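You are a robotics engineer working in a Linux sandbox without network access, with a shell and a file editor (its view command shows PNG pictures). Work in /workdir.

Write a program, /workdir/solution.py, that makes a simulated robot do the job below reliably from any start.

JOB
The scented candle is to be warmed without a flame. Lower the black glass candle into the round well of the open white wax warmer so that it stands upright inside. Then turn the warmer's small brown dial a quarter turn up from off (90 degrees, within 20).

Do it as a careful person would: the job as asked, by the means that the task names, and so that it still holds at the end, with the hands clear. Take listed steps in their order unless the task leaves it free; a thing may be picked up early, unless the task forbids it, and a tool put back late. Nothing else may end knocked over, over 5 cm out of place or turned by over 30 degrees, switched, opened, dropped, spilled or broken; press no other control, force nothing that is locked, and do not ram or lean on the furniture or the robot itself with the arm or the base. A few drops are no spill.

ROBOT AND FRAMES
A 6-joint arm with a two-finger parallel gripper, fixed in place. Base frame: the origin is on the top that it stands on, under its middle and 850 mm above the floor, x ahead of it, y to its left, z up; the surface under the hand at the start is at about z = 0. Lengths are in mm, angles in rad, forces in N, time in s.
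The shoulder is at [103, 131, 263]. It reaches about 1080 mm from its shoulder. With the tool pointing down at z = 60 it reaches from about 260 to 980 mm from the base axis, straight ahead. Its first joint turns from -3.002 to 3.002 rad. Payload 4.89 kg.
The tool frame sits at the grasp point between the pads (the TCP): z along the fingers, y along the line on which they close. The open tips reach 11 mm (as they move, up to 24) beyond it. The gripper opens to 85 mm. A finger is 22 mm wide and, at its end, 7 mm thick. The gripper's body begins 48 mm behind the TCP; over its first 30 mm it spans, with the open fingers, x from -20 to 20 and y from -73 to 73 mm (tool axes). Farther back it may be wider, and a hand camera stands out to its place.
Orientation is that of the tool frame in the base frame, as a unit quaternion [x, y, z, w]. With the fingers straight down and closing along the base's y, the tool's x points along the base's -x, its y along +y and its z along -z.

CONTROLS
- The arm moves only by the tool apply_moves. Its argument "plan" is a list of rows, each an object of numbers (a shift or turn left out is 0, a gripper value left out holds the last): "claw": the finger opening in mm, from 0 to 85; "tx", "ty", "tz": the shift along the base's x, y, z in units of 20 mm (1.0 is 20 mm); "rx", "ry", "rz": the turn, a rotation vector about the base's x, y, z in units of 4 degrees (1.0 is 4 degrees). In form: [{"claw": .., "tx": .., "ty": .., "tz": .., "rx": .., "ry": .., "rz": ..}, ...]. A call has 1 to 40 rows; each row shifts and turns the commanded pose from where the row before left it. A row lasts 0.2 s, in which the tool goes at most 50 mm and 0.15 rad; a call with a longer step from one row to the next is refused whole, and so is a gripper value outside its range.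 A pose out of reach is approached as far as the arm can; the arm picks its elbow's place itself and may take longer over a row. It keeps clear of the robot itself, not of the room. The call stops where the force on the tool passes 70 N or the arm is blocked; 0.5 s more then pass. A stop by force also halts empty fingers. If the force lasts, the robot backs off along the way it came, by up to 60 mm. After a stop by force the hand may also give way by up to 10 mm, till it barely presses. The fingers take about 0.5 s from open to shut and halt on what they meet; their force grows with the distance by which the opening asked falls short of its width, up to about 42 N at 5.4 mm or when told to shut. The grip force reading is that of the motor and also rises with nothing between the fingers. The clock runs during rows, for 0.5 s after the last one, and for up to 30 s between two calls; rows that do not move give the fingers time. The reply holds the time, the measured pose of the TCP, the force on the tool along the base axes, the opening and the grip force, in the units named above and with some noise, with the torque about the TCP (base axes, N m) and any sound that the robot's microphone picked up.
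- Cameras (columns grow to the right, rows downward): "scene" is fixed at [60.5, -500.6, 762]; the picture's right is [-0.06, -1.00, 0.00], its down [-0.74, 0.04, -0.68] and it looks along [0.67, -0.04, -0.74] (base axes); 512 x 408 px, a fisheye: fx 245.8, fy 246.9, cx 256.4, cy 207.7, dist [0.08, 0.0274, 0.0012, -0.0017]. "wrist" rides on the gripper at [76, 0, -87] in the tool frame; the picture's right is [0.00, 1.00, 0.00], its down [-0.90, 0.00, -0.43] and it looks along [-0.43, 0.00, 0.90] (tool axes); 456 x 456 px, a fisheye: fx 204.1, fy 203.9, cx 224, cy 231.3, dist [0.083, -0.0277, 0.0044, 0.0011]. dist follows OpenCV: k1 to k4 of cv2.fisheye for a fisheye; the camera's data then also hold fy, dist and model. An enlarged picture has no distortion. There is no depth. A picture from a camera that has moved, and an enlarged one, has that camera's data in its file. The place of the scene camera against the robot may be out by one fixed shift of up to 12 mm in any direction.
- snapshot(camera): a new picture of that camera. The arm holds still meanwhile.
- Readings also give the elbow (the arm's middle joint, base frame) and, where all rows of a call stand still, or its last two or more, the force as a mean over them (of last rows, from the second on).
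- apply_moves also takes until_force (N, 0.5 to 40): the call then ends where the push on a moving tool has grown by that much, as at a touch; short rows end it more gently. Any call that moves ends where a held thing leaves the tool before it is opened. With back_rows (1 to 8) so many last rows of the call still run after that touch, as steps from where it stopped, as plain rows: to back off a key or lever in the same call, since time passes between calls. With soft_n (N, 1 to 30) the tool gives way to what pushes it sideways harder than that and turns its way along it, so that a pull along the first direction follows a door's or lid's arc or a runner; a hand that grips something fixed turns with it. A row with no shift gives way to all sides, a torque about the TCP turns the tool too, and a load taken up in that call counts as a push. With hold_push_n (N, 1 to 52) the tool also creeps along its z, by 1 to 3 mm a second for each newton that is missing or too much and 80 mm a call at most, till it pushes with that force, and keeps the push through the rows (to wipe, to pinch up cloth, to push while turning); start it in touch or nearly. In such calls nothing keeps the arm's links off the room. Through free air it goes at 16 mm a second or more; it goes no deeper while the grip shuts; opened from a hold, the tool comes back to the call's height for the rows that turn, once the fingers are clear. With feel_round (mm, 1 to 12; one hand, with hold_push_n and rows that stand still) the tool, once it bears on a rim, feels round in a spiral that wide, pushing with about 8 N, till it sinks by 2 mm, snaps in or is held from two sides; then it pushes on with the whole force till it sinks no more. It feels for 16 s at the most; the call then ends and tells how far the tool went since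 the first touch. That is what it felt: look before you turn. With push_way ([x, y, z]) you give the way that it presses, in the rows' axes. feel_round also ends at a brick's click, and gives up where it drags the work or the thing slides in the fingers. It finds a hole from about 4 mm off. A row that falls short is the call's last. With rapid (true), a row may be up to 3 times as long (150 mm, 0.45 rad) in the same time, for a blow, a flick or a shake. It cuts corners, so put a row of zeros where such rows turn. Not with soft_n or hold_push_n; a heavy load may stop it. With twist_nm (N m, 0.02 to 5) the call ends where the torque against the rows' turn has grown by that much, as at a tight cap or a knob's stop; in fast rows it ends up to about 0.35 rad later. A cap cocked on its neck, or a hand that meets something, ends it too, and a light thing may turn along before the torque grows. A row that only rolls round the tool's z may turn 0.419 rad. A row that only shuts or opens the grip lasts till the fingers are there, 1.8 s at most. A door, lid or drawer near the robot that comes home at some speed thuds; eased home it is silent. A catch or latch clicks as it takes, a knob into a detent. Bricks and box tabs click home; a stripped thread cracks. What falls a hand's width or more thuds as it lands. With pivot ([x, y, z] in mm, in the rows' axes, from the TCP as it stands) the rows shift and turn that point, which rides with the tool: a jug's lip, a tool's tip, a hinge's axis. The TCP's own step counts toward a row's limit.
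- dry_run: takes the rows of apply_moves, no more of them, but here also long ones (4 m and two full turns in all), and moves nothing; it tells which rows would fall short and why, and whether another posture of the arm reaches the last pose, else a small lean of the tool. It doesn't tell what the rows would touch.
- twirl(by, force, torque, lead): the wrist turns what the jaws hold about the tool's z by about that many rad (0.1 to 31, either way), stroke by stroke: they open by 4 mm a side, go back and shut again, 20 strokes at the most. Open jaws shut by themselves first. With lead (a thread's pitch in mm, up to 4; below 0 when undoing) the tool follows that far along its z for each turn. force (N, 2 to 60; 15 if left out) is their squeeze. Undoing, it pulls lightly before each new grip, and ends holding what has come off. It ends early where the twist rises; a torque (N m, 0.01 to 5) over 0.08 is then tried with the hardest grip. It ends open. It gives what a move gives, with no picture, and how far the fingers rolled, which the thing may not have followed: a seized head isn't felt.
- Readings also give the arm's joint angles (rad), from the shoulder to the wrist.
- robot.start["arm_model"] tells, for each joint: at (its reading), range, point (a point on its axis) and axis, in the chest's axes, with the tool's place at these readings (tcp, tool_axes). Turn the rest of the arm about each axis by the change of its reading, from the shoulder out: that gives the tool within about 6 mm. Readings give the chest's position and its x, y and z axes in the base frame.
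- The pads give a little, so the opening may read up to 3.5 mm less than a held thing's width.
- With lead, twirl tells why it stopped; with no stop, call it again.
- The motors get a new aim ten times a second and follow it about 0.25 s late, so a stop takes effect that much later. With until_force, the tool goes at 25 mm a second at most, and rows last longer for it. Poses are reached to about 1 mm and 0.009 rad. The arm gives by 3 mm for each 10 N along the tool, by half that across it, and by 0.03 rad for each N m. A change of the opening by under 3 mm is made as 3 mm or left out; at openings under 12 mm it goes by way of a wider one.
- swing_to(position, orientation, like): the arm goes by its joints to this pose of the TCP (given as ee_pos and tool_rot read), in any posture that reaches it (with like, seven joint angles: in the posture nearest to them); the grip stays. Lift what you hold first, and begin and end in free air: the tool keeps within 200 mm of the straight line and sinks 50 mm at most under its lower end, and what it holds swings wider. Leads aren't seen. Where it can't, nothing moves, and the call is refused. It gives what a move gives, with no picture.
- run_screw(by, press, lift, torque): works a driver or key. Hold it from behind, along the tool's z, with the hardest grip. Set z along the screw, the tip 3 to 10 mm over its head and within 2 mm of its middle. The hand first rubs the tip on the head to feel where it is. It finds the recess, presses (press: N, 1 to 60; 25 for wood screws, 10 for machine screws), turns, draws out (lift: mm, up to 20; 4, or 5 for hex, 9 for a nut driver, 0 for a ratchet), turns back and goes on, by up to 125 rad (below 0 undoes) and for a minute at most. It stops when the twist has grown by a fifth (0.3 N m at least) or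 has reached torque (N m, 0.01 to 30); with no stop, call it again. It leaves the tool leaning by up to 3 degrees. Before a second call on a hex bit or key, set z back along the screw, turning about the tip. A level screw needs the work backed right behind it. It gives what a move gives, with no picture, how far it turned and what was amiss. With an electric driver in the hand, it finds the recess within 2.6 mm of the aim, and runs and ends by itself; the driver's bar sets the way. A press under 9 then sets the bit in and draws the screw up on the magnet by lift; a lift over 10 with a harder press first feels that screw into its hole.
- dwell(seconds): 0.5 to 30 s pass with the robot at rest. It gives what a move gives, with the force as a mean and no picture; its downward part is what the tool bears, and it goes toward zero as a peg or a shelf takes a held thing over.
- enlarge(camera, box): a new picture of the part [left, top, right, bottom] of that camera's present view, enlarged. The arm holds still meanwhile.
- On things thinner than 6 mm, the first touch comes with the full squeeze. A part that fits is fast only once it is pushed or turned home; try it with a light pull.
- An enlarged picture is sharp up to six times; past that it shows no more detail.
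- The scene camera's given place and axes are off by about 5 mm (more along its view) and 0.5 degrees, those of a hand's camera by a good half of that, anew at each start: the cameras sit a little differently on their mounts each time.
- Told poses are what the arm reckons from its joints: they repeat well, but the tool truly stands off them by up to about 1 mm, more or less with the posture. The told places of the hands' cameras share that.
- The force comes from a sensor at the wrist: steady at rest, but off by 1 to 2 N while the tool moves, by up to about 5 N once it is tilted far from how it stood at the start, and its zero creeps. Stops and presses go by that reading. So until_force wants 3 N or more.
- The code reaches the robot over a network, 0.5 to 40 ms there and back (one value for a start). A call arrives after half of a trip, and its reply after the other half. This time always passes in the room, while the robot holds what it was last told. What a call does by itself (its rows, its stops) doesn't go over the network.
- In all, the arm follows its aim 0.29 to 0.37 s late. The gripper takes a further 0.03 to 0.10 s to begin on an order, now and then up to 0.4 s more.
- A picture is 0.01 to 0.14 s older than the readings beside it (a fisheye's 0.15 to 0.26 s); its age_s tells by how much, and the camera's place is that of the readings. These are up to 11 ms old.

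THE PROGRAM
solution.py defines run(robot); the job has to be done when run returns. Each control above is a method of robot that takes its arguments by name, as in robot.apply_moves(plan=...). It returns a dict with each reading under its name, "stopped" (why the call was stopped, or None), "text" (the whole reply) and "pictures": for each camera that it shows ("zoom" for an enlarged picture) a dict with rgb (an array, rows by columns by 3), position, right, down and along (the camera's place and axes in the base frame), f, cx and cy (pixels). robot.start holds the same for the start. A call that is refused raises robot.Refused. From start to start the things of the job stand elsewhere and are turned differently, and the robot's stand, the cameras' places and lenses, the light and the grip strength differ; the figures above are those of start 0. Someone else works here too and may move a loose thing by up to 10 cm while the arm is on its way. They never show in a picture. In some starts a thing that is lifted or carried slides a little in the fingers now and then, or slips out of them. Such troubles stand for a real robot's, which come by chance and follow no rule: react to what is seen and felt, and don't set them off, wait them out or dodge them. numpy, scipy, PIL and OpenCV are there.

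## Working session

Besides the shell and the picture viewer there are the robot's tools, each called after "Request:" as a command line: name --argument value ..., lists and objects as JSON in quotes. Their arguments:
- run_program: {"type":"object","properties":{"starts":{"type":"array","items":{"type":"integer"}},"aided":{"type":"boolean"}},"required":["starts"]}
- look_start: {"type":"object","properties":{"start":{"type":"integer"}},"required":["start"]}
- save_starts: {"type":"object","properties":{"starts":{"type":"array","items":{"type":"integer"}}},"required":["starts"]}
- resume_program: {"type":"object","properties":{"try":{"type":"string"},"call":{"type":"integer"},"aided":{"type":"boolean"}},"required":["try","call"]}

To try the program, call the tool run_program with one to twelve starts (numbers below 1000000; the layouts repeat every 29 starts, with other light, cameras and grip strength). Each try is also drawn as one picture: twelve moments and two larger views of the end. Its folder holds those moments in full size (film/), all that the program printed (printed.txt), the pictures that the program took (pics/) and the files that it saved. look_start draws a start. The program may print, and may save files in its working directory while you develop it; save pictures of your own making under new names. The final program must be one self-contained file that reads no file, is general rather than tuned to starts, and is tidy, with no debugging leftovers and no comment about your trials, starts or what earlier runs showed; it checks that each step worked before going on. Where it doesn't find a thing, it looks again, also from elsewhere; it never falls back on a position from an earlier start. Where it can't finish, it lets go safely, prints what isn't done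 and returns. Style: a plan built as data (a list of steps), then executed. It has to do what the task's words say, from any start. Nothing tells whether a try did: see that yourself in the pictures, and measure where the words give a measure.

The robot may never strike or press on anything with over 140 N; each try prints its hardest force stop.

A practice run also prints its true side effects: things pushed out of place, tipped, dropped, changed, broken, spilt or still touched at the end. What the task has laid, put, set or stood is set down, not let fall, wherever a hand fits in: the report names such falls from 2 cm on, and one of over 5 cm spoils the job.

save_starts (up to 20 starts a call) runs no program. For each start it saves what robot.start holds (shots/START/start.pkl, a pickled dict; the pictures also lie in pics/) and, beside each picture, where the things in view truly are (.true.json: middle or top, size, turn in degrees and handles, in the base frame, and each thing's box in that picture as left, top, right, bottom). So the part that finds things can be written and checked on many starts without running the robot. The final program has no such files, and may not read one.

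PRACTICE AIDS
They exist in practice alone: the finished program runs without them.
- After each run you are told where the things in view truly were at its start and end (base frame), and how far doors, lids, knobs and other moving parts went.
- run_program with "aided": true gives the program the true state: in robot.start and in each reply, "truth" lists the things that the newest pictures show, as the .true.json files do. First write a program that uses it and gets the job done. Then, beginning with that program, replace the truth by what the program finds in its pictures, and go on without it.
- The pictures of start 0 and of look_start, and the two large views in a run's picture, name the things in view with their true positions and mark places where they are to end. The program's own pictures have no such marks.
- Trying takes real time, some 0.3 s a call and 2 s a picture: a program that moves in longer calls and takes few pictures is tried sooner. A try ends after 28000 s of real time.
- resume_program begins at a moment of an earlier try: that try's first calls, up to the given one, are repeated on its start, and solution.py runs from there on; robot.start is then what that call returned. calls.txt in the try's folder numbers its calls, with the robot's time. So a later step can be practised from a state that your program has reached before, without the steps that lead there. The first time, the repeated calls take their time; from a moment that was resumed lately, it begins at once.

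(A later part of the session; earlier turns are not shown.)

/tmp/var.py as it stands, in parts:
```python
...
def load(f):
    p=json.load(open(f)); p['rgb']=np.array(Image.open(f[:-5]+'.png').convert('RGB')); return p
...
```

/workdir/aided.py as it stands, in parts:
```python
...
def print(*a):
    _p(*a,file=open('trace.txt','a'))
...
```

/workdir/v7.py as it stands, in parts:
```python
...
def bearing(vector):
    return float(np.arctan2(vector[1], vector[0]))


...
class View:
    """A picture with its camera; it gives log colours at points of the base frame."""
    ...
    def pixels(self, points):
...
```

Request:
run_program --starts '[174,175,176,177,178,179,180,181,182,183]'

```text
start 174: the program ran to its end; ended at 101 s after 58 calls; force stops 0; side effects: none; picture: runs/029_start174/film.png
truly, at the start (base frame, mm): scented candle middle [191.0, -281.0, 39.0], turned 94.0 degrees; wax pot top [771.0, -134.0, 60.0], turned -45.0 degrees; wax warmer dial middle [718.0, -227.0, 61.0], turned to 0.0 degrees (shut 0.0, open 180.0); cotton buds box middle [536.0, 171.0, 643.0], turned -47.0 degrees; clay mask tube middle [591.0, 101.0, 660.0], turned 141.0 degrees; day cream jar middle [651.0, 61.0, 624.0], turned -45.0 degrees; nail lamp thirty second button middle [544.0, 11.0, 98.0], slid to -0.0 (shut 0.0, open 4.0); serum bottle middle [623.0, 136.0, 655.0], turned -132.0 degrees; serum bottle middle [578.0, 215.0, 655.0], turned 138.0 degrees; tooth picks box middle [409.0, 277.0, 645.0], turned 136.0 degrees; uv steriliser start button middle [410.0, 85.0, 43.0], slid to -0.0 (shut 0.0, open 4.0); night cream jar middle [699.0, 111.0, 624.0], turned -47.0 degrees; uv steriliser plug middle [607.0, 268.0, 150.0],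 turned -45.0 degrees; nail lamp middle [583.0, 11.0, 48.0], turned -45.0 degrees; toothpaste tube middle [690.0, 5.0, 675.0], turned -50.0 degrees; uv steriliser lid middle [402.0, 205.0, 64.0], turned to -0.0 degrees (shut 0.0, open 105.0)
truly, at the end (base frame, mm): scented candle middle [772.0, -135.0, 99.0], turned 73.0 degrees; wax warmer dial middle [718.0, -227.0, 61.0], turned to 89.5 degrees (shut 0.0, open 180.0); brush soap bottle pump middle [670.0, -383.0, 171.0], slid to -0.0 (shut 0.0, open 13.0); wax warmer lid middle [822.0, -82.0, 172.0], turned to 88.0 degrees (shut 0.0, open 88.0); make-up brush middle [755.0, -404.0, 82.0], turned -45.0 degrees; make-up brush middle [795.0, -393.0, 82.0], turned -45.0 degrees; wax warmer middle [750.0, -156.0, 49.0], turned -45.0 degrees; brush soap bottle middle [675.0, -378.0, 73.0], turned -45.0 degrees; make-up brush middle [784.0, -433.0, 82.0], turned -45.0 degrees; soaking cup middle [622.0, -339.0, 35.0], turned -45.0 degrees; wax warmer plug middle [946.0, -72.0, 150.0], turned -45.0 degrees; nail lamp sixty second button middle [583.0, -29.0, 98.0], slid to -0.0 (shut 0.0, open 4.0); brush pot middle [778.0, -410.0, 43.0], turned -45.0 degrees; mouth guard middle [559.0, -240.0, 10.0], turned -45.0 degrees; brush washer start button middle [881.0, -338.0, 37.0], slid to -0.0 (shut 0.0, open 4.0); brush washer middle [897.0, -290.0, 63.0], turned -45.0 degrees
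truly, parts that move: wax warmer dial turns from 0 (shut) to 180 (open) degrees: 0 at the start, 0 to 89.5 on the way, 89.5 at the end; nail lamp thirty second button slides from 0 (shut) to 4 (open) mm: -0 at the start, -0 to -0 on the way, -0 at the end; uv steriliser start button slides from 0 (shut) to 4 (open) mm: -0 at the start, -0 to -0 on the way, -0 at the end; uv steriliser lid turns from 0 (shut) to 105 (open) degrees: -0 at the start, -0 to -0 on the way, -0 at the end; nail lamp sixty second button slides from 0 (shut) to 4 (open) mm: -0 at the start, -0 to -0 on the way, -0 at the end; brush soap bottle pump slides from 0 (shut) to 13 (open) mm: -0 at the start, -0 to -0 on the way, -0 at the end; wax warmer lid turns from 0 (shut) to 88 (open) degrees: 88 at the start, 88 to 88 on the way, 88 at the end; brush washer start button slides from 0 (shut) to 4 (open) mm: -0 at the start, -0 to -0 on the way, -0 at the end
Done: the candle stands in the well and the dial is seen at 88 degrees.

start 175: the program ran to its end; ended at 99 s after 58 calls; force stops 0; side effects: none; picture: runs/029_start175/film.png
truly, at the start (base frame, mm): scented candle middle [357.0, -250.0, 39.0], turned 72.0 degrees; wax pot top [783.0, -162.0, 60.0], turned -40.0 degrees; wax warmer dial middle [738.0, -259.0, 61.0], turned to 0.0 degrees (shut 0.0, open 180.0); nail lamp sixty second button middle [583.0, -29.0, 98.0], slid to -0.0 (shut 0.0, open 4.0); nail lamp thirty second button middle [544.0, 11.0, 98.0], slid to -0.0 (shut 0.0, open 4.0); nail lamp middle [583.0, 11.0, 48.0], turned -45.0 degrees; nail lamp plug middle [776.0, 98.0, 150.0], turned -45.0 degrees; day cream jar middle [651.0, 61.0, 624.0], turned -45.0 degrees; wax warmer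 lid middle [830.0, -106.0, 172.0], turned to 88.0 degrees (shut 0.0, open 88.0); uv steriliser plug middle [607.0, 267.0, 150.0], turned -45.0 degrees; uv steriliser start button middle [410.0, 85.0, 43.0], slid to -0.0 (shut 0.0, open 4.0); nail tip stand middle [509.0, -127.0, 17.0], turned -45.0 degrees; nail tip stand middle [438.0, -57.0, 17.0], turned -45.0 degrees; clay mask tube middle [591.0, 101.0, 660.0], turned 141.0 degrees; toothpaste tube middle [690.0, 5.0, 675.0], turned -50.0 degrees; nail polish bottle middle [435.0, -152.0, 38.0], turned -45.0 degrees
truly, at the end (base frame, mm): scented candle middle [783.0, -162.0, 99.0], turned 96.0 degrees; wax pot top [783.0, -162.0, 60.0], turned -40.0 degrees; wax warmer dial middle [738.0, -259.0, 61.0], turned to 89.8 degrees (shut 0.0, open 180.0); brush soap bottle pump middle [670.0, -383.0, 171.0], slid to -0.0 (shut 0.0, open 13.0); wax warmer lid middle [830.0, -106.0, 172.0], turned to 88.0 degrees (shut 0.0, open 88.0); make-up brush middle [795.0, -393.0, 82.0], turned -45.0 degrees; make-up brush middle [755.0, -405.0, 82.0], turned -45.0 degrees; brush soap bottle middle [675.0, -378.0, 73.0], turned -45.0 degrees; wax warmer middle [764.0, -185.0, 49.0], turned -40.0 degrees; make-up brush middle [784.0, -433.0, 82.0], turned -45.0 degrees; soaking cup middle [622.0, -339.0, 35.0], turned -45.0 degrees; brush pot middle [778.0, -410.0, 43.0], turned -45.0 degrees; brush washer start button middle [880.0, -339.0, 37.0], slid to -0.0 (shut 0.0, open 4.0); brush washer middle [897.0, -291.0, 63.0], turned -45.0 degrees; wax warmer plug middle [946.0, -72.0, 150.0], turned -45.0 degrees; rinsing cup middle [654.0, -428.0, 30.0], turned -45.0 degrees
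truly, parts that move: wax warmer dial turns from 0 (shut) to 180 (open) degrees: 0 at the start, 0 to 89.8 on the way, 89.8 at the end; nail lamp sixty second button slides from 0 (shut) to 4 (open) mm: -0 at the start, -0 to -0 on the way, -0 at the end; nail lamp thirty second button slides from 0 (shut) to 4 (open) mm: -0 at the start, -0 to -0 on the way, -0 at the end; wax warmer lid turns from 0 (shut) to 88 (open) degrees: 88 at the start, 88 to 88 on the way, 88 at the end; uv steriliser start button slides from 0 (shut) to 4 (open) mm: -0 at the start, -0 to -0 on the way, -0 at the end; brush soap bottle pump slides from 0 (shut) to 13 (open) mm: -0 at the start, -0 to -0 on the way, -0 at the end; brush washer start button slides from 0 (shut) to 4 (open) mm: -0 at the start, -0 to -0 on the way, -0 at the end
Done: the candle stands in the well and the dial is seen at 90 degrees.

start 176: the program ran to its end; ended at 97 s after 52 calls; force stops 0; side effects: none; picture: runs/029_start176/film.png
truly, at the start (base frame, mm): scented candle middle [299.0, -310.0, 39.0], turned -64.0 degrees; wax pot top [744.0, -156.0, 60.0], turned 38.0 degrees; wax warmer dial middle [829.0, -220.0, 61.0], turned to 0.0 degrees (shut 0.0, open 180.0); wax warmer lid middle [698.0, -98.0, 172.0], turned to 88.0 degrees (shut 0.0, open 88.0); brush soap bottle pump middle [670.0, -383.0, 171.0], slid to -0.0 (shut 0.0, open 13.0); nail lamp sixty second button middle [583.0, -29.0, 98.0], slid to -0.0 (shut 0.0, open 4.0); nail lamp thirty second button middle [544.0, 11.0, 98.0], slid to -0.0 (shut 0.0, open 4.0); serum bottle middle [776.0, -85.0, 655.0], turned -40.0 degrees; nail polish bottle middle [484.0, -201.0, 38.0], turned -25.0 degrees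; nail polish bottle middle [460.0, -177.0, 38.0], turned -35.0 degrees; nail polish bottle middle [435.0, -152.0, 38.0], turned -45.0 degrees; cotton pad pack middle [748.0, -32.0, 675.0], turned -45.0 degrees; nail tip stand middle [509.0, -127.0, 17.0], turned -45.0 degrees; nail polish bottle middle [414.0, -131.0, 38.0], turned -25.0 degrees; serum bottle middle [722.0, 38.0, 655.0], turned -41.0 degrees; mouth guard middle [559.0, -240.0, 10.0], turned -45.0 degrees
truly, at the end (base frame, mm): scented candle middle [745.0, -154.0, 99.0], turned 38.0 degrees; wax pot top [744.0, -156.0, 60.0], turned 38.0 degrees; wax warmer dial middle [829.0, -220.0, 61.0], turned to 89.8 degrees (shut 0.0, open 180.0); wax warmer lid middle [698.0, -98.0, 172.0], turned to 88.0 degrees (shut 0.0, open 88.0); wax warmer plug middle [946.0, -72.0, 150.0], turned -45.0 degrees; make-up brush middle [795.0, -393.0, 82.0], turned -45.0 degrees; wax warmer middle [762.0, -180.0, 49.0], turned 38.0 degrees; brush soap bottle pump middle [670.0, -383.0, 171.0], slid to -0.0 (shut 0.0, open 13.0); brush washer middle [897.0, -290.0, 63.0], turned -45.0 degrees; make-up brush middle [755.0, -404.0, 82.0], turned -45.0 degrees; wax warmer cord middle [828.0, -68.0, 52.0]; brush washer start button middle [881.0, -338.0, 37.0], slid to -0.0 (shut 0.0, open 4.0); brush washer plug middle [1074.0, -199.0, 150.0], turned -45.0 degrees; make-up brush middle [784.0, -433.0, 82.0], turned -45.0 degrees; brush soap bottle middle [675.0, -378.0, 73.0], turned -45.0 degrees; brush pot middle [778.0, -410.0, 43.0], turned -45.0 degrees
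truly, parts that move: wax warmer dial turns from 0 (shut) to 180 (open) degrees: 0 at the start, 0 to 89.8 on the way, 89.8 at the end; wax warmer lid turns from 0 (shut) to 88 (open) degrees: 88 at the start, 88 to 88 on the way, 88 at the end; brush soap bottle pump slides from 0 (shut) to 13 (open) mm: -0 at the start, -0 to -0 on the way, -0 at the end; nail lamp sixty second button slides from 0 (shut) to 4 (open) mm: -0 at the start, -0 to -0 on the way, -0 at the end; nail lamp thirty second button slides from 0 (shut) to 4 (open) mm: -0 at the start, -0 to -0 on the way, -0 at the end; brush washer start button slides from 0 (shut) to 4 (open) mm: -0 at the start, -0 to -0 on the way, -0 at the end
Done: the candle stands in the well and the dial is seen at 90 degrees.

start 177: the program ran to its end; ended at 133 s after 77 calls; force stops 0; side effects: none; picture: runs/029_start177/film.png
truly, at the start (base frame, mm): scented candle middle [396.0, -520.0, 39.0], turned 107.0 degrees; wax pot top [827.0, -211.0, 60.0], turned -39.0 degrees; wax warmer dial middle [784.0, -308.0, 61.0], turned to 0.0 degrees (shut 0.0, open 180.0); brush soap bottle pump middle [706.0, -419.0, 171.0], slid to -0.0 (shut 0.0, open 13.0); nail polish bottle middle [520.0, -237.0, 38.0], turned -25.0 degrees; nail polish bottle middle [495.0, -212.0, 38.0], turned -35.0 degrees; nail polish bottle middle [470.0, -187.0, 38.0], turned -45.0 degrees; cleaning tablet middle [532.0, -295.0, 7.0], turned -45.0 degrees; nail polish bottle middle [449.0, -166.0, 38.0], turned -25.0 degrees; cleaning tablet middle [554.0, -316.0, 7.0], turned -45.0 degrees; cleaning tablet middle [575.0, -337.0, 7.0], turned -45.0 degrees; nail polish bottle middle [424.0, -141.0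, 38.0], turned -35.0 degrees; mouth guard dish middle [576.0, -293.0, 6.0], turned -45.0 degrees; mouth guard middle [594.0, -276.0, 10.0], turned -45.0 degrees; nail polish bottle middle [400.0, -117.0, 38.0], turned -45.0 degrees; nail tip stand middle [544.0, -163.0, 17.0], turned -45.0 degrees
truly, at the end (base frame, mm): scented candle middle [831.0, -213.0, 99.0], turned 148.0 degrees; wax pot top [827.0, -211.0, 60.0], turned -39.0 degrees; wax warmer dial middle [784.0, -308.0, 61.0], turned to 90.0 degrees (shut 0.0, open 180.0); brush soap bottle pump middle [706.0, -419.0, 171.0], slid to -0.0 (shut 0.0, open 13.0); wax warmer lid middle [874.0, -154.0, 172.0], turned to 88.0 degrees (shut 0.0, open 88.0); make-up brush middle [830.0, -429.0, 82.0], turned -45.0 degrees; make-up brush middle [790.0, -440.0, 82.0], turned -45.0 degrees; make-up brush middle [819.0, -469.0, 82.0], turned -45.0 degrees; brush soap bottle middle [711.0, -414.0, 73.0], turned -45.0 degrees; wax warmer middle [808.0, -234.0, 49.0], turned -39.0 degrees; brush pot middle [813.0, -445.0, 43.0], turned -45.0 degrees; brush washer start button middle [916.0, -374.0, 37.0], slid to -0.0 (shut 0.0, open 4.0); soaking cup middle [658.0, -375.0, 35.0], turned -45.0 degrees; brush washer middle [933.0, -326.0, 63.0], turned -45.0 degrees; wax warmer plug middle [982.0, -107.0, 150.0], turned -45.0 degrees; rinsing cup middle [689.0, -463.0, 30.0], turned -45.0 degrees
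truly, parts that move: wax warmer dial turns from 0 (shut) to 180 (open) degrees: 0 at the start, 0 to 90 on the way, 90 at the end; brush soap bottle pump slides from 0 (shut) to 13 (open) mm: -0 at the start, -0 to -0 on the way, -0 at the end; nail lamp sixty second button slides from 0 (shut) to 4 (open) mm: -0 at the start, -0 to -0 on the way, -0 at the end; wax warmer lid turns from 0 (shut) to 88 (open) degrees: 88 at the start, 88 to 88 on the way, 88 at the end; nail lamp thirty second button slides from 0 (shut) to 4 (open) mm: -0 at the start, -0 to -0 on the way, -0 at the end; brush washer start button slides from 0 (shut) to 4 (open) mm: -0 at the start, -0 to -0 on the way, -0 at the end
Could not lift the candle: the candle has slipped out of the fingers.
Done: the candle stands in the well and the dial is seen at 90 degrees.

start 178: the program ran to its end; ended at 160 s after 108 calls; force stops 0; side effects: candle tipped; candle was dropped, not set down; scented candle was let fall 14 cm into its place; picture: runs/029_start178/film.png
truly, at the start (base frame, mm): scented candle middle [519.0, -403.0, 39.0], turned 104.0 degrees; wax pot top [806.0, -170.0, 60.0], turned -45.0 degrees; wax warmer dial middle [753.0, -262.0, 61.0], turned to 0.0 degrees (shut 0.0, open 180.0); brush soap bottle pump middle [706.0, -419.0, 171.0], slid to -0.0 (shut 0.0, open 13.0); nail polish bottle middle [520.0, -237.0, 38.0], turned -25.0 degrees; nail polish bottle middle [495.0, -212.0, 38.0], turned -35.0 degrees; nail polish bottle middle [470.0, -187.0, 38.0], turned -45.0 degrees; cleaning tablet middle [532.0, -295.0, 7.0], turned -45.0 degrees; cleaning tablet middle [554.0, -316.0, 7.0], turned -45.0 degrees; nail polish bottle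 middle [449.0, -166.0, 38.0], turned -25.0 degrees; cleaning tablet middle [575.0, -337.0, 7.0], turned -45.0 degrees; mouth guard dish middle [576.0, -293.0, 6.0], turned -45.0 degrees; mouth guard middle [594.0, -276.0, 10.0], turned -45.0 degrees; nail polish bottle middle [424.0, -141.0, 38.0], turned -35.0 degrees; soaking cup middle [658.0, -375.0, 35.0], turned -45.0 degrees; brush soap bottle middle [711.0, -414.0, 73.0], turned -45.0 degrees
truly, at the end (base frame, mm): scented candle middle [488.0, -381.0, 35.0], turned 56.0 degrees; wax pot top [806.0, -170.0, 60.0], turned -45.0 degrees; wax warmer dial middle [753.0, -262.0, 61.0], turned to 0.0 degrees (shut 0.0, open 180.0); uv steriliser start button middle [445.0, 50.0, 43.0], slid to -0.0 (shut 0.0, open 4.0); uv steriliser lid middle [438.0, 169.0, 64.0], turned to -0.0 degrees (shut 0.0, open 105.0); pocket comb middle [350.0, 25.0, 7.0], turned -45.0 degrees; uv steriliser middle [423.0, 155.0, 29.0], turned -45.0 degrees; nail lamp thirty second button middle [579.0, -25.0, 98.0], slid to -0.0 (shut 0.0, open 4.0); tweezers middle [290.0, 21.0, 8.0], turned -45.0 degrees; grooming tray middle [318.0, -7.0, 6.0], turned -45.0 degrees; tongue scraper middle [290.0, -38.0, 7.0], turned -45.0 degrees; nail polish bottle middle [400.0, -117.0, 38.0], turned -45.0 degrees; nail tip stand middle [474.0, -92.0, 17.0], turned -45.0 degrees; nail polish bottle middle [424.0, -141.0, 38.0], turned -35.0 degrees; nail lamp sixty second button middle [619.0, -64.0, 98.0], slid to -0.0 (shut 0.0, open 4.0); ultrasonic cleaner start button middle [229.0, 269.0, 78.0], slid to -0.0 (shut 0.0, open 4.0)
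truly, parts that move: wax warmer dial turns from 0 (shut) to 180 (open) degrees: 0 at the start, 0 to 0 on the way, 0 at the end; brush soap bottle pump slides from 0 (shut) to 13 (open) mm: -0 at the start, -0 to -0 on the way, -0 at the end; nail lamp sixty second button slides from 0 (shut) to 4 (open) mm: -0 at the start, -0 to -0 on the way, -0 at the end; wax warmer lid turns from 0 (shut) to 88 (open) degrees: 88 at the start, 88 to 88 on the way, 88 at the end; nail lamp thirty second button slides from 0 (shut) to 4 (open) mm: -0 at the start, -0 to -0 on the way, -0 at the end; uv steriliser start button slides from 0 (shut) to 4 (open) mm: -0 at the start, -0 to -0 on the way, -0 at the end; uv steriliser lid turns from 0 (shut) to 105 (open) degrees: -0 at the start, -0 to -0 on the way, -0 at the end; ultrasonic cleaner start button slides from 0 (shut) to 4 (open) mm: -0 at the start, -0 to -0 on the way, -0 at the end
Could not lift the candle: the candle has slipped out of the fingers.
Could not find the candle: the candle was not seen standing on the bench from any lookout.
Could not see the candle in the well: no upright candle is seen there.
Could not find the candle: the candle was not seen standing on the bench from any lookout.
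Could not see the candle in the well: no upright candle is seen there.
Could not find the candle: the candle was not seen standing on the bench from any lookout.
Not done: find the candle; bring the hand over the candle; grip the candle; lift the candle; carry the candle over the well; stand the candle in the well; see the candle in the well; find the dial; turn the dial a quarter turn up; see the dial at a quarter turn; take the hand clear.

start 179: the program ran to its end; ended at 99 s after 58 calls; force stops 0; side effects: none; picture: runs/029_start179/film.png
truly, at the start (base frame, mm): scented candle middle [356.0, -266.0, 39.0], turned -124.0 degrees; wax pot top [771.0, -134.0, 60.0], turned -45.0 degrees; wax warmer dial middle [718.0, -227.0, 61.0], turned to 0.0 degrees (shut 0.0, open 180.0); nail lamp sixty second button middle [583.0, -29.0, 98.0], slid to -0.0 (shut 0.0, open 4.0); nail lamp thirty second button middle [544.0, 11.0, 98.0], slid to -0.0 (shut 0.0, open 4.0); nail lamp middle [583.0, 11.0, 48.0], turned -45.0 degrees; nail tip stand middle [509.0, -127.0, 17.0], turned -45.0 degrees; wax warmer lid middle [823.0, -82.0, 172.0], turned to 88.0 degrees (shut 0.0, open 88.0); nail polish bottle middle [460.0, -177.0, 38.0], turned -35.0 degrees; nail polish bottle middle [435.0, -152.0, 38.0], turned -45.0 degrees; nail tip stand middle [438.0, -56.0, 17.0], turned -45.0 degrees; nail polish bottle middle [484.0, -201.0, 38.0], turned -25.0 degrees; nail polish bottle middle [414.0, -131.0, 38.0], turned -25.0 degrees; nail lamp plug middle [776.0, 98.0, 150.0], turned -45.0 degrees; day cream jar middle [651.0, 61.0, 624.0], turned -45.0 degrees; nail polish bottle middle [389.0, -106.0, 38.0], turned -35.0 degrees
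truly, at the end (base frame, mm): scented candle middle [770.0, -135.0, 99.0], turned -105.0 degrees; wax pot top [771.0, -134.0, 60.0], turned -45.0 degrees; wax warmer dial middle [718.0, -227.0, 61.0], turned to 89.3 degrees (shut 0.0, open 180.0); brush soap bottle pump middle [670.0, -383.0, 171.0], slid to -0.0 (shut 0.0, open 13.0); wax warmer lid middle [823.0, -82.0, 172.0], turned to 88.0 degrees (shut 0.0, open 88.0); make-up brush middle [755.0, -404.0, 82.0], turned -45.0 degrees; wax warmer middle [750.0, -155.0, 49.0], turned -45.0 degrees; make-up brush middle [795.0, -393.0, 82.0], turned -45.0 degrees; brush soap bottle middle [675.0, -378.0, 73.0], turned -45.0 degrees; make-up brush middle [784.0, -433.0, 82.0], turned -45.0 degrees; soaking cup middle [622.0, -339.0, 35.0], turned -45.0 degrees; wax warmer plug middle [946.0, -72.0, 150.0], turned -45.0 degrees; nail lamp sixty second button middle [583.0, -29.0, 98.0], slid to -0.0 (shut 0.0, open 4.0); brush pot middle [778.0, -410.0, 43.0], turned -45.0 degrees; mouth guard middle [559.0, -240.0, 10.0], turned -45.0 degrees; brush washer start button middle [881.0, -338.0, 37.0], slid to -0.0 (shut 0.0, open 4.0)
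truly, parts that move: wax warmer dial turns from 0 (shut) to 180 (open) degrees: 0 at the start, 0 to 89.3 on the way, 89.3 at the end; nail lamp sixty second button slides from 0 (shut) to 4 (open) mm: -0 at the start, -0 to -0 on the way, -0 at the end; nail lamp thirty second button slides from 0 (shut) to 4 (open) mm: -0 at the start, -0 to -0 on the way, -0 at the end; wax warmer lid turns from 0 (shut) to 88 (open) degrees: 88 at the start, 88 to 88 on the way, 88 at the end; brush soap bottle pump slides from 0 (shut) to 13 (open) mm: -0 at the start, -0 to -0 on the way, -0 at the end; brush washer start button slides from 0 (shut) to 4 (open) mm: -0 at the start, -0 to -0 on the way, -0 at the end
Done: the candle stands in the well and the dial is seen at 90 degrees.

start 180: the program ran to its end; ended at 99 s after 56 calls; force stops 0; side effects: none; picture: runs/029_start180/film.png
truly, at the start (base frame, mm): scented candle middle [338.0, -205.0, 39.0], turned -116.0 degrees; wax pot top [771.0, -134.0, 60.0], turned -45.0 degrees; wax warmer dial middle [718.0, -227.0, 61.0], turned to 0.0 degrees (shut 0.0, open 180.0); brush soap bottle pump middle [670.0, -383.0, 171.0], slid to -0.0 (shut 0.0, open 13.0); brush soap bottle middle [675.0, -378.0, 73.0], turned -45.0 degrees; make-up brush middle [755.0, -404.0, 82.0], turned -45.0 degrees; soaking cup middle [622.0, -339.0, 35.0], turned -45.0 degrees; cleaning tablet middle [540.0, -302.0, 7.0], turned -45.0 degrees; cleaning tablet middle [518.0, -281.0, 7.0], turned -45.0 degrees; nail polish bottle middle [484.0, -201.0, 38.0], turned -25.0 degrees; mouth guard middle [559.0, -240.0, 10.0], turned -45.0 degrees; make-up brush middle [795.0, -393.0, 82.0], turned -45.0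 degrees; cleaning tablet middle [497.0, -259.0, 7.0], turned -45.0 degrees; make-up brush middle [784.0, -433.0, 82.0], turned -45.0 degrees; mouth guard dish middle [541.0, -258.0, 6.0], turned -45.0 degrees; rinsing cup middle [654.0, -428.0, 30.0], turned -45.0 degrees
truly, at the end (base frame, mm): scented candle middle [772.0, -137.0, 99.0], turned -108.0 degrees; wax pot top [771.0, -134.0, 60.0], turned -45.0 degrees; wax warmer dial middle [718.0, -227.0, 61.0], turned to 90.3 degrees (shut 0.0, open 180.0); brush soap bottle pump middle [670.0, -383.0, 171.0], slid to -0.0 (shut 0.0, open 13.0); wax warmer lid middle [822.0, -82.0, 172.0], turned to 88.0 degrees (shut 0.0, open 88.0); make-up brush middle [755.0, -404.0, 82.0], turned -45.0 degrees; make-up brush middle [795.0, -393.0, 82.0], turned -45.0 degrees; wax warmer middle [750.0, -155.0, 49.0], turned -45.0 degrees; brush soap bottle middle [675.0, -378.0, 73.0], turned -45.0 degrees; make-up brush middle [784.0, -433.0, 82.0], turned -45.0 degrees; soaking cup middle [622.0, -339.0, 35.0], turned -45.0 degrees; wax warmer plug middle [946.0, -72.0, 150.0], turned -45.0 degrees; nail lamp sixty second button middle [583.0, -29.0, 98.0], slid to -0.0 (shut 0.0, open 4.0); brush pot middle [778.0, -410.0, 43.0], turned -45.0 degrees; mouth guard middle [559.0, -240.0, 10.0], turned -45.0 degrees; brush washer start button middle [881.0, -338.0, 37.0], slid to -0.0 (shut 0.0, open 4.0)
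truly, parts that move: wax warmer dial turns from 0 (shut) to 180 (open) degrees: 0 at the start, 0 to 90.3 on the way, 90.3 at the end; brush soap bottle pump slides from 0 (shut) to 13 (open) mm: -0 at the start, -0 to -0 on the way, -0 at the end; nail lamp sixty second button slides from 0 (shut) to 4 (open) mm: -0 at the start, -0 to -0 on the way, -0 at the end; wax warmer lid turns from 0 (shut) to 88 (open) degrees: 88 at the start, 88 to 88 on the way, 88 at the end; nail lamp thirty second button slides from 0 (shut) to 4 (open) mm: -0 at the start, -0 to -0 on the way, -0 at the end; brush washer start button slides from 0 (shut) to 4 (open) mm: -0 at the start, -0 to -0 on the way, -0 at the end
Done: the candle stands in the well and the dial is seen at 90 degrees.

start 181: the program ran to its end; ended at 142 s after 72 calls; force stops 0; side effects: none; picture: runs/029_start181/film.png
truly, at the start (base frame, mm): scented candle middle [217.0, -255.0, 39.0], turned 162.0 degrees; wax pot top [771.0, -134.0, 60.0], turned -45.0 degrees; wax warmer dial middle [718.0, -227.0, 61.0], turned to 0.0 degrees (shut 0.0, open 180.0); day cream jar middle [651.0, 61.0, 624.0], turned -45.0 degrees; clay mask tube middle [591.0, 101.0, 660.0], turned 141.0 degrees; nail lamp sixty second button middle [583.0, -29.0, 98.0], slid to -0.0 (shut 0.0, open 4.0); nail lamp thirty second button middle [544.0, 11.0, 98.0], slid to -0.0 (shut 0.0, open 4.0); toothpaste tube middle [690.0, 5.0, 675.0], turned -50.0 degrees; nail polish bottle middle [435.0, -152.0, 38.0], turned -45.0 degrees; nail polish bottle middle [414.0, -131.0, 38.0], turned -25.0 degrees; nail polish bottle middle [460.0, -177.0, 38.0], turned -35.0 degrees; cotton buds box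 middle [536.0, 171.0, 643.0], turned -47.0 degrees; nail polish bottle middle [389.0, -106.0, 38.0], turned -35.0 degrees; nail polish bottle middle [484.0, -201.0, 38.0], turned -25.0 degrees; nail polish bottle middle [364.0, -81.0, 38.0], turned -45.0 degrees; serum bottle middle [776.0, -85.0, 655.0], turned -40.0 degrees
truly, at the end (base frame, mm): scented candle middle [770.0, -136.0, 99.0], turned -166.0 degrees; wax warmer dial middle [718.0, -227.0, 61.0], turned to 89.5 degrees (shut 0.0, open 180.0); brush soap bottle pump middle [670.0, -383.0, 171.0], slid to -0.0 (shut 0.0, open 13.0); wax warmer lid middle [822.0, -82.0, 172.0], turned to 88.0 degrees (shut 0.0, open 88.0); make-up brush middle [755.0, -404.0, 82.0], turned -45.0 degrees; wax warmer middle [750.0, -156.0, 49.0], turned -45.0 degrees; make-up brush middle [795.0, -393.0, 82.0], turned -45.0 degrees; brush soap bottle middle [675.0, -378.0, 73.0], turned -45.0 degrees; make-up brush middle [784.0, -433.0, 82.0], turned -45.0 degrees; soaking cup middle [622.0, -339.0, 35.0], turned -45.0 degrees; nail lamp sixty second button middle [583.0, -29.0, 98.0], slid to -0.0 (shut 0.0, open 4.0); wax warmer plug middle [946.0, -72.0, 150.0], turned -45.0 degrees; brush pot middle [778.0, -410.0, 43.0], turned -45.0 degrees; mouth guard middle [559.0, -240.0, 10.0], turned -45.0 degrees; brush washer start button middle [881.0, -338.0, 37.0], slid to -0.0 (shut 0.0, open 4.0); brush washer middle [897.0, -290.0, 63.0], turned -45.0 degrees
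truly, parts that move: wax warmer dial turns from 0 (shut) to 180 (open) degrees: 0 at the start, 0 to 89.5 on the way, 89.5 at the end; nail lamp sixty second button slides from 0 (shut) to 4 (open) mm: -0 at the start, -0 to -0 on the way, -0 at the end; nail lamp thirty second button slides from 0 (shut) to 4 (open) mm: -0 at the start, -0 to -0 on the way, -0 at the end; wax warmer lid turns from 0 (shut) to 88 (open) degrees: 88 at the start, 88 to 88 on the way, 88 at the end; brush soap bottle pump slides from 0 (shut) to 13 (open) mm: -0 at the start, -0 to -0 on the way, -0 at the end; brush washer start button slides from 0 (shut) to 4 (open) mm: -0 at the start, -0 to -0 on the way, -0 at the end
Could not grip the candle: the candle is no longer where it was seen.
Done: the candle stands in the well and the dial is seen at 90 degrees.

start 182: the program ran to its end; ended at 94 s after 54 calls; force stops 0; side effects: none; picture: runs/029_start182/film.png
truly, at the start (base frame, mm): scented candle middle [383.0, -233.0, 39.0], turned 77.0 degrees; wax pot top [803.0, -199.0, 60.0], turned -60.0 degrees; wax warmer dial middle [727.0, -274.0, 61.0], turned to 0.0 degrees (shut 0.0, open 180.0); day cream jar middle [686.0, 26.0, 624.0], turned -45.0 degrees; clay mask tube middle [627.0, 66.0, 660.0], turned 141.0 degrees; toothpaste tube middle [725.0, -30.0, 675.0], turned -50.0 degrees; cotton buds box middle [571.0, 136.0, 643.0], turned -47.0 degrees; cotton pad pack middle [783.0, -68.0, 675.0], turned -45.0 degrees; serum bottle middle [811.0, -121.0, 655.0], turned -40.0 degrees; nail lamp sixty second button middle [619.0, -64.0, 98.0], slid to -0.0 (shut 0.0, open 4.0); nail lamp thirty second button middle [579.0, -25.0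, 98.0], slid to -0.0 (shut 0.0, open 4.0); night cream jar middle [511.0, 198.0, 624.0], turned -47.0 degrees; nail lamp plug middle [812.0, 62.0, 150.0], turned -45.0 degrees; nail lamp middle [619.0, -25.0, 48.0], turned -45.0 degrees; wax warmer lid middle [866.0, -162.0, 172.0], turned to 88.0 degrees (shut 0.0, open 88.0); mouthwash bottle middle [869.0, -167.0, 700.0], turned 140.0 degrees
truly, at the end (base frame, mm): scented candle middle [802.0, -200.0, 99.0], turned 72.0 degrees; wax warmer dial middle [728.0, -275.0, 61.0], turned to 90.7 degrees (shut 0.0, open 180.0); brush soap bottle pump middle [706.0, -419.0, 171.0], slid to -0.0 (shut 0.0, open 13.0); wax warmer lid middle [866.0, -162.0, 172.0], turned to 88.0 degrees (shut 0.0, open 88.0); make-up brush middle [790.0, -440.0, 82.0], turned -45.0 degrees; brush soap bottle middle [711.0, -414.0, 73.0], turned -45.0 degrees; wax warmer middle [777.0, -214.0, 49.0], turned -60.0 degrees; make-up brush middle [830.0, -429.0, 82.0], turned -45.0 degrees; soaking cup middle [658.0, -375.0, 35.0], turned -45.0 degrees; make-up brush middle [819.0, -469.0, 82.0], turned -45.0 degrees; mouth guard middle [594.0, -276.0, 10.0], turned -45.0 degrees; nail lamp sixty second button middle [619.0, -64.0, 98.0], slid to -0.0 (shut 0.0, open 4.0); brush pot middle [813.0, -445.0, 43.0], turned -45.0 degrees; mouth guard dish middle [576.0, -293.0, 6.0], turned -45.0 degrees; cleaning tablet middle [575.0, -337.0, 7.0], turned -45.0 degrees; rinsing cup middle [689.0, -463.0, 30.0], turned -45.0 degrees
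truly, parts that move: wax warmer dial turns from 0 (shut) to 180 (open) degrees: 0 at the start, 0 to 90.7 on the way, 90.7 at the end; nail lamp sixty second button slides from 0 (shut) to 4 (open) mm: -0 at the start, -0 to -0 on the way, -0 at the end; nail lamp thirty second button slides from 0 (shut) to 4 (open) mm: -0 at the start, -0 to -0 on the way, -0 at the end; wax warmer lid turns from 0 (shut) to 88 (open) degrees: 88 at the start, 88 to 88 on the way, 88 at the end; uv steriliser start button slides from 0 (shut) to 4 (open) mm: -0 at the start, -0 to -0 on the way, -0 at the end; brush soap bottle pump slides from 0 (shut) to 13 (open) mm: -0 at the start, -0 to -0 on the way, -0 at the end; brush washer start button slides from 0 (shut) to 4 (open) mm: -0 at the start, -0 to -0 on the way, -0 at the end
Done: the candle stands in the well and the dial is seen at 90 degrees.

start 183: the program ran to its end; ended at 142 s after 79 calls; force stops 0; side effects: none; picture: runs/029_start183/film.png
truly, at the start (base frame, mm): scented candle middle [315.0, -381.0, 39.0], turned -6.0 degrees; wax pot top [752.0, -140.0, 60.0], turned -45.0 degrees; wax warmer dial middle [699.0, -233.0, 61.0], turned to 0.0 degrees (shut 0.0, open 180.0); wax warmer lid middle [804.0, -89.0, 172.0], turned to 88.0 degrees (shut 0.0, open 88.0); nail lamp sixty second button middle [583.0, -29.0, 98.0], slid to -0.0 (shut 0.0, open 4.0); nail lamp thirty second button middle [544.0, 11.0, 98.0], slid to -0.0 (shut 0.0, open 4.0); nail lamp plug middle [776.0, 98.0, 150.0], turned -45.0 degrees; toothpaste tube middle [690.0, 5.0, 675.0], turned -50.0 degrees; serum bottle middle [776.0, -85.0, 655.0], turned -40.0 degrees; nail lamp middle [583.0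, 11.0, 48.0], turned -45.0 degrees; cotton pad pack middle [748.0, -32.0, 675.0], turned -45.0 degrees; clay mask tube middle [591.0, 101.0, 660.0], turned 141.0 degrees; wax warmer middle [731.0, -161.0, 49.0], turned -45.0 degrees; brush soap bottle pump middle [670.0, -383.0, 171.0], slid to -0.0 (shut 0.0, open 13.0); nail tip stand middle [509.0, -127.0, 17.0], turned -45.0 degrees; nail polish bottle middle [484.0, -201.0, 38.0], turned -25.0 degrees
truly, at the end (base frame, mm): scented candle middle [752.0, -141.0, 99.0], turned 22.0 degrees; wax pot top [752.0, -141.0, 60.0], turned -45.0 degrees; wax warmer dial middle [699.0, -233.0, 61.0], turned to 89.8 degrees (shut 0.0, open 180.0); brush soap bottle pump middle [670.0, -383.0, 171.0], slid to -0.0 (shut 0.0, open 13.0); wax warmer lid middle [803.0, -89.0, 172.0], turned to 88.0 degrees (shut 0.0, open 88.0); make-up brush middle [755.0, -404.0, 82.0], turned -45.0 degrees; wax warmer middle [731.0, -162.0, 49.0], turned -45.0 degrees; make-up brush middle [795.0, -393.0, 82.0], turned -45.0 degrees; brush soap bottle middle [675.0, -378.0, 73.0], turned -45.0 degrees; soaking cup middle [622.0, -339.0, 35.0], turned -45.0 degrees; make-up brush middle [784.0, -433.0, 82.0], turned -45.0 degrees; nail lamp sixty second button middle [583.0, -29.0, 98.0], slid to -0.0 (shut 0.0, open 4.0); mouth guard middle [559.0, -240.0, 10.0], turned -45.0 degrees; brush pot middle [778.0, -410.0, 43.0], turned -45.0 degrees; mouth guard dish middle [541.0, -258.0, 6.0], turned -45.0 degrees; wax warmer plug middle [946.0, -72.0, 150.0], turned -45.0 degrees
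truly, parts that move: wax warmer dial turns from 0 (shut) to 180 (open) degrees: 0 at the start, 0 to 89.8 on the way, 89.8 at the end; wax warmer lid turns from 0 (shut) to 88 (open) degrees: 88 at the start, 88 to 88 on the way, 88 at the end; nail lamp sixty second button slides from 0 (shut) to 4 (open) mm: -0 at the start, -0 to -0 on the way, -0 at the end; nail lamp thirty second button slides from 0 (shut) to 4 (open) mm: -0 at the start, -0 to -0 on the way, -0 at the end; brush soap bottle pump slides from 0 (shut) to 13 (open) mm: -0 at the start, -0 to -0 on the way, -0 at the end; brush washer start button slides from 0 (shut) to 4 (open) mm: -0 at the start, -0 to -0 on the way, -0 at the end
Could not lift the candle: the candle has slid toward the fingertips.
Done: the candle stands in the well and the dial is seen at 90 degrees.
```

```bash
cd /workdir && head -32 runs/029_start178/calls.txt | tr '\n' ';'; echo; ls runs/029_start178/pics | grep png | head -16 | tr '\n' ' '; python3 - <<'E'
import glob, json, numpy as np, cv2
from PIL import Image
fs=sorted(glob.glob('runs/029_start178/pics/*_wrist.png'))[1:]
for f in fs[:14]: print(f[-13:], json.load(open(f[:-4]+'.json'))['position'])
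E
```

```text
1 2.4 s apply_moves;2 2.4 s snapshot;3 5.8 s apply_moves;4 5.8 s snapshot;5 8.6 s apply_moves;6 8.6 s snapshot;7 10.2 s apply_moves;8 10.3 s snapshot;9 13.1 s apply_moves;10 13.1 s snapshot;11 15.9 s apply_moves;12 15.9 s snapshot;13 17.8 s apply_moves;14 17.8 s dry_run;15 19.6 s apply_moves;16 26.0 s apply_moves;17 26.0 s snapshot;18 27.7 s apply_moves;19 27.7 s snapshot;20 29.4 s apply_moves;21 33.0 s apply_moves;22 34.6 s apply_moves;23 34.6 s snapshot;24 37.8 s apply_moves;25 38.8 s apply_moves;26 40.4 s apply_moves;27 41.6 s apply_moves;28 43.2 s apply_moves;29 43.2 s snapshot;30 46.0 s apply_moves;31 46.0 s snapshot;32 49.0 s apply_moves;
000_scene.png 000_wrist.png 002_wrist.png 005_wrist.png 007_wrist.png 009_wrist.png 012_wrist.png 014_wrist.png 021_wrist.png 023_wrist.png 028_wrist.png 035_wrist.png 038_wrist.png 040_wrist.png 043_wrist.png 045_wrist.png 002_wrist.png [373.4, -334.6, 351.5]
005_wrist.png [595.2, -309.4, 351.7]
007_wrist.png [620.6, -131.4, 352.3]
009_wrist.png [620.4, -132.2, 351.7]
012_wrist.png [595.4, -309.7, 351.4]
014_wrist.png [461.4, -461.2, 352.1]
021_wrist.png [471.4, -465.4, 187.4]
023_wrist.png [471.4, -466.3, 187.5]
028_wrist.png [470.8, -466.4, 144.1]
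035_wrist.png [470.1, -465.9, 352.3]
038_wrist.png [596.7, -310.4, 351.4]
040_wrist.png [380.7, -323.8, 352.6]
043_wrist.png [495.3, -519.7, 352.0]
045_wrist.png [216.3, -233.9, 351.5]
```

View /workdir/runs/029_start178/film.png

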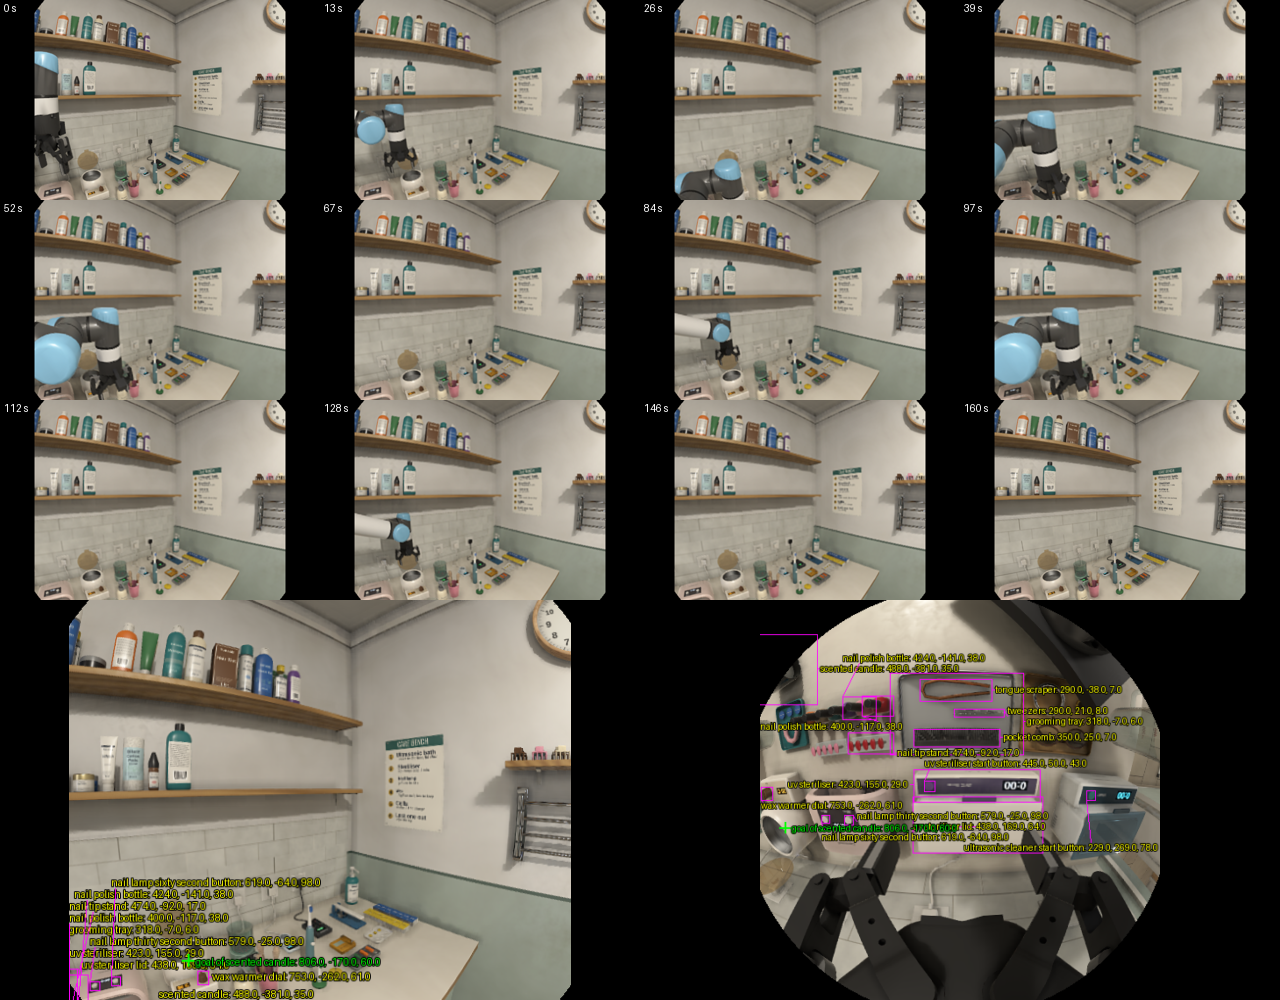

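```bash
cd /workdir && python3 - <<'E'
import numpy as np, cv2
from PIL import Image
ims=[]
for n in ['023','028','035']:
    im=np.array(Image.open(f'runs/029_start178/pics/{n}_wrist.png').convert('RGB')); cv2.putText(im,n,(5,20),0,0.7,(255,255,0),2); ims.append(im)
Image.fromarray(np.hstack(ims)).save('chk178.png')
E
for d in runs/02[6-9]_*; do if grep -q "slipped\|slid" $d/printed.txt; then echo "$d $(grep -c slipped $d/printed.txt) $(grep -c slid $d/printed.txt)"; fi; done
echo; grep -l slipped runs/0*/printed.txt | wc -l
python3 - <<'E'
import glob,re
for d in sorted(glob.glob('/workdir/runs/02[6-9]_*')):
    if 'slipped' not in open(d+'/printed.txt').read(): continue
    C=[l.split() for l in open(d+'/calls.txt')]
    out=[]
    for i in range(1,len(C)-1):
        if C[i][3]=='snapshot' and C[i-1][3]=='apply_moves' and C[i-2][3]=='apply_moves' and C[i-3][3]=='apply_moves' and C[i-4][3]=='snapshot':
            out.append((C[i+1][0],round(float(C[i+1][1])-float(C[i][1]),1),C[i+2][3][:4] if i+2<len(C) else ''))
    print(d[-12:],out)
E
```

```text
runs/026_start144 1 1
runs/026_start150 1 0
runs/027_start157 1 1
runs/028_start164 1 0
runs/029_start177 1 0
runs/029_start178 1 0
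runs/029_start183 0 1

15
026_start144 [('38', 3.2, 'appl'), ('57', 3.8, 'snap'), ('80', 3.9, 'snap')]
026_start150 [('38', 2.3, 'appl'), ('57', 3.9, 'snap')]
027_start157 [('22', 3.9, 'snap'), ('45', 2.6, 'appl'), ('64', 3.9, 'snap')]
028_start164 [('22', 1.7, 'appl'), ('41', 3.9, 'snap')]
029_start177 [('26', 2.8, 'appl'), ('45', 3.9, 'snap')]
029_start178 [('24', 3.2, 'appl')]
```

View /workdir/chk178.png

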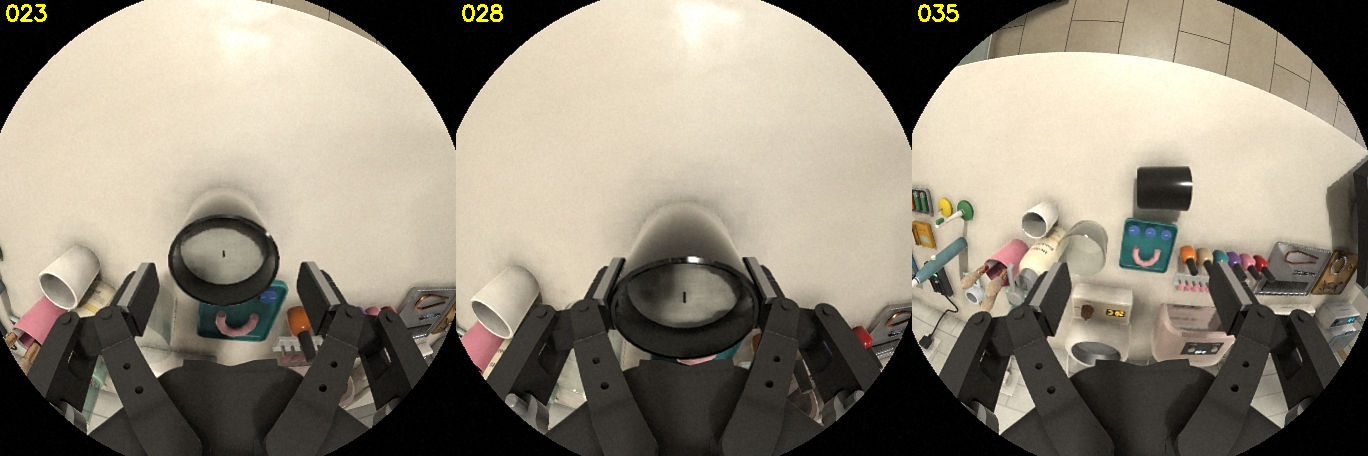

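```bash
cd /workdir && cat > /tmp/lying.py <<'E'
import json, sys, glob, numpy as np, cv2
from PIL import Image
sys.path.insert(0,'/workdir')
import v7 as S
def load(f):
    p=json.load(open(f)); p['rgb']=np.array(Image.open(f[:-5]+'.png').convert('RGB')); return p
ims=[]
for f in sorted(glob.glob('/workdir/runs/029_start178/pics/*_wrist.json'))[10:18]:
    p=load(f); v=S.View(p)
    u,w=v.pixels(np.array([488.,-381,36])); u,w=int(u),int(w)
    im=np.pad(p['rgb'],((60,60),(60,60),(0,0)))[w:w+120,u:u+120]
    if im.shape[:2]!=(120,120): im=np.zeros((120,120,3),np.uint8)
    im=cv2.resize(im,(240,240),interpolation=cv2.INTER_CUBIC)
    d=np.array(p['position'][:2])-(488,-381)
    cv2.putText(im,'%s b%d d%d'%(f[-14:-11],np.degrees(S.bearing(d)),np.linalg.norm(d)),(3,14),0,0.5,(255,0,0),1); ims.append(im)
Image.fromarray(np.vstack([np.hstack(ims[:4]),np.hstack(ims[4:])])).save('/workdir/chk178b.png')
E
python3 /tmp/lying.py; cat harness.txt | head -60
```

```text
_run3 = run
def run(robot):
    import zlib
    TARGETS = {TARGETS}
    job = Job(Arm(robot)); arm = job.arm
    find_warmer(job)
    find_candle(job)
    key = min(TARGETS, key=lambda k: distance(k, job.candle))
    target = np.array(TARGETS[key], float)
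    for attempt in range(5):
        try:
            if attempt:
                find_candle(job)
            job.grip_heading = bearing(target - arm.shoulder_axis)
            arm.move(job.candle, heading=job.grip_heading, lean=np.radians(24))
            grip_candle(job)
            arm.move(z=200)
            arm.move(target)
            job.candle = target
            print('harness: set down at', target, lower_until_borne(arm, 0.0), arm.position)
            arm.grip(85); arm.move(z=TRAVEL_Z); arm.move((450, -200), lean=0.0, heading=np.pi)
            break
        except Trouble as t:
            print('harness:', t); let_go(job)
    class Proxy:
        Refused = robot.Refused
        start = dict(robot.start, **arm.reading)
        def __getattr__(self, n): return getattr(robot, n)
    _run3(Proxy())
```

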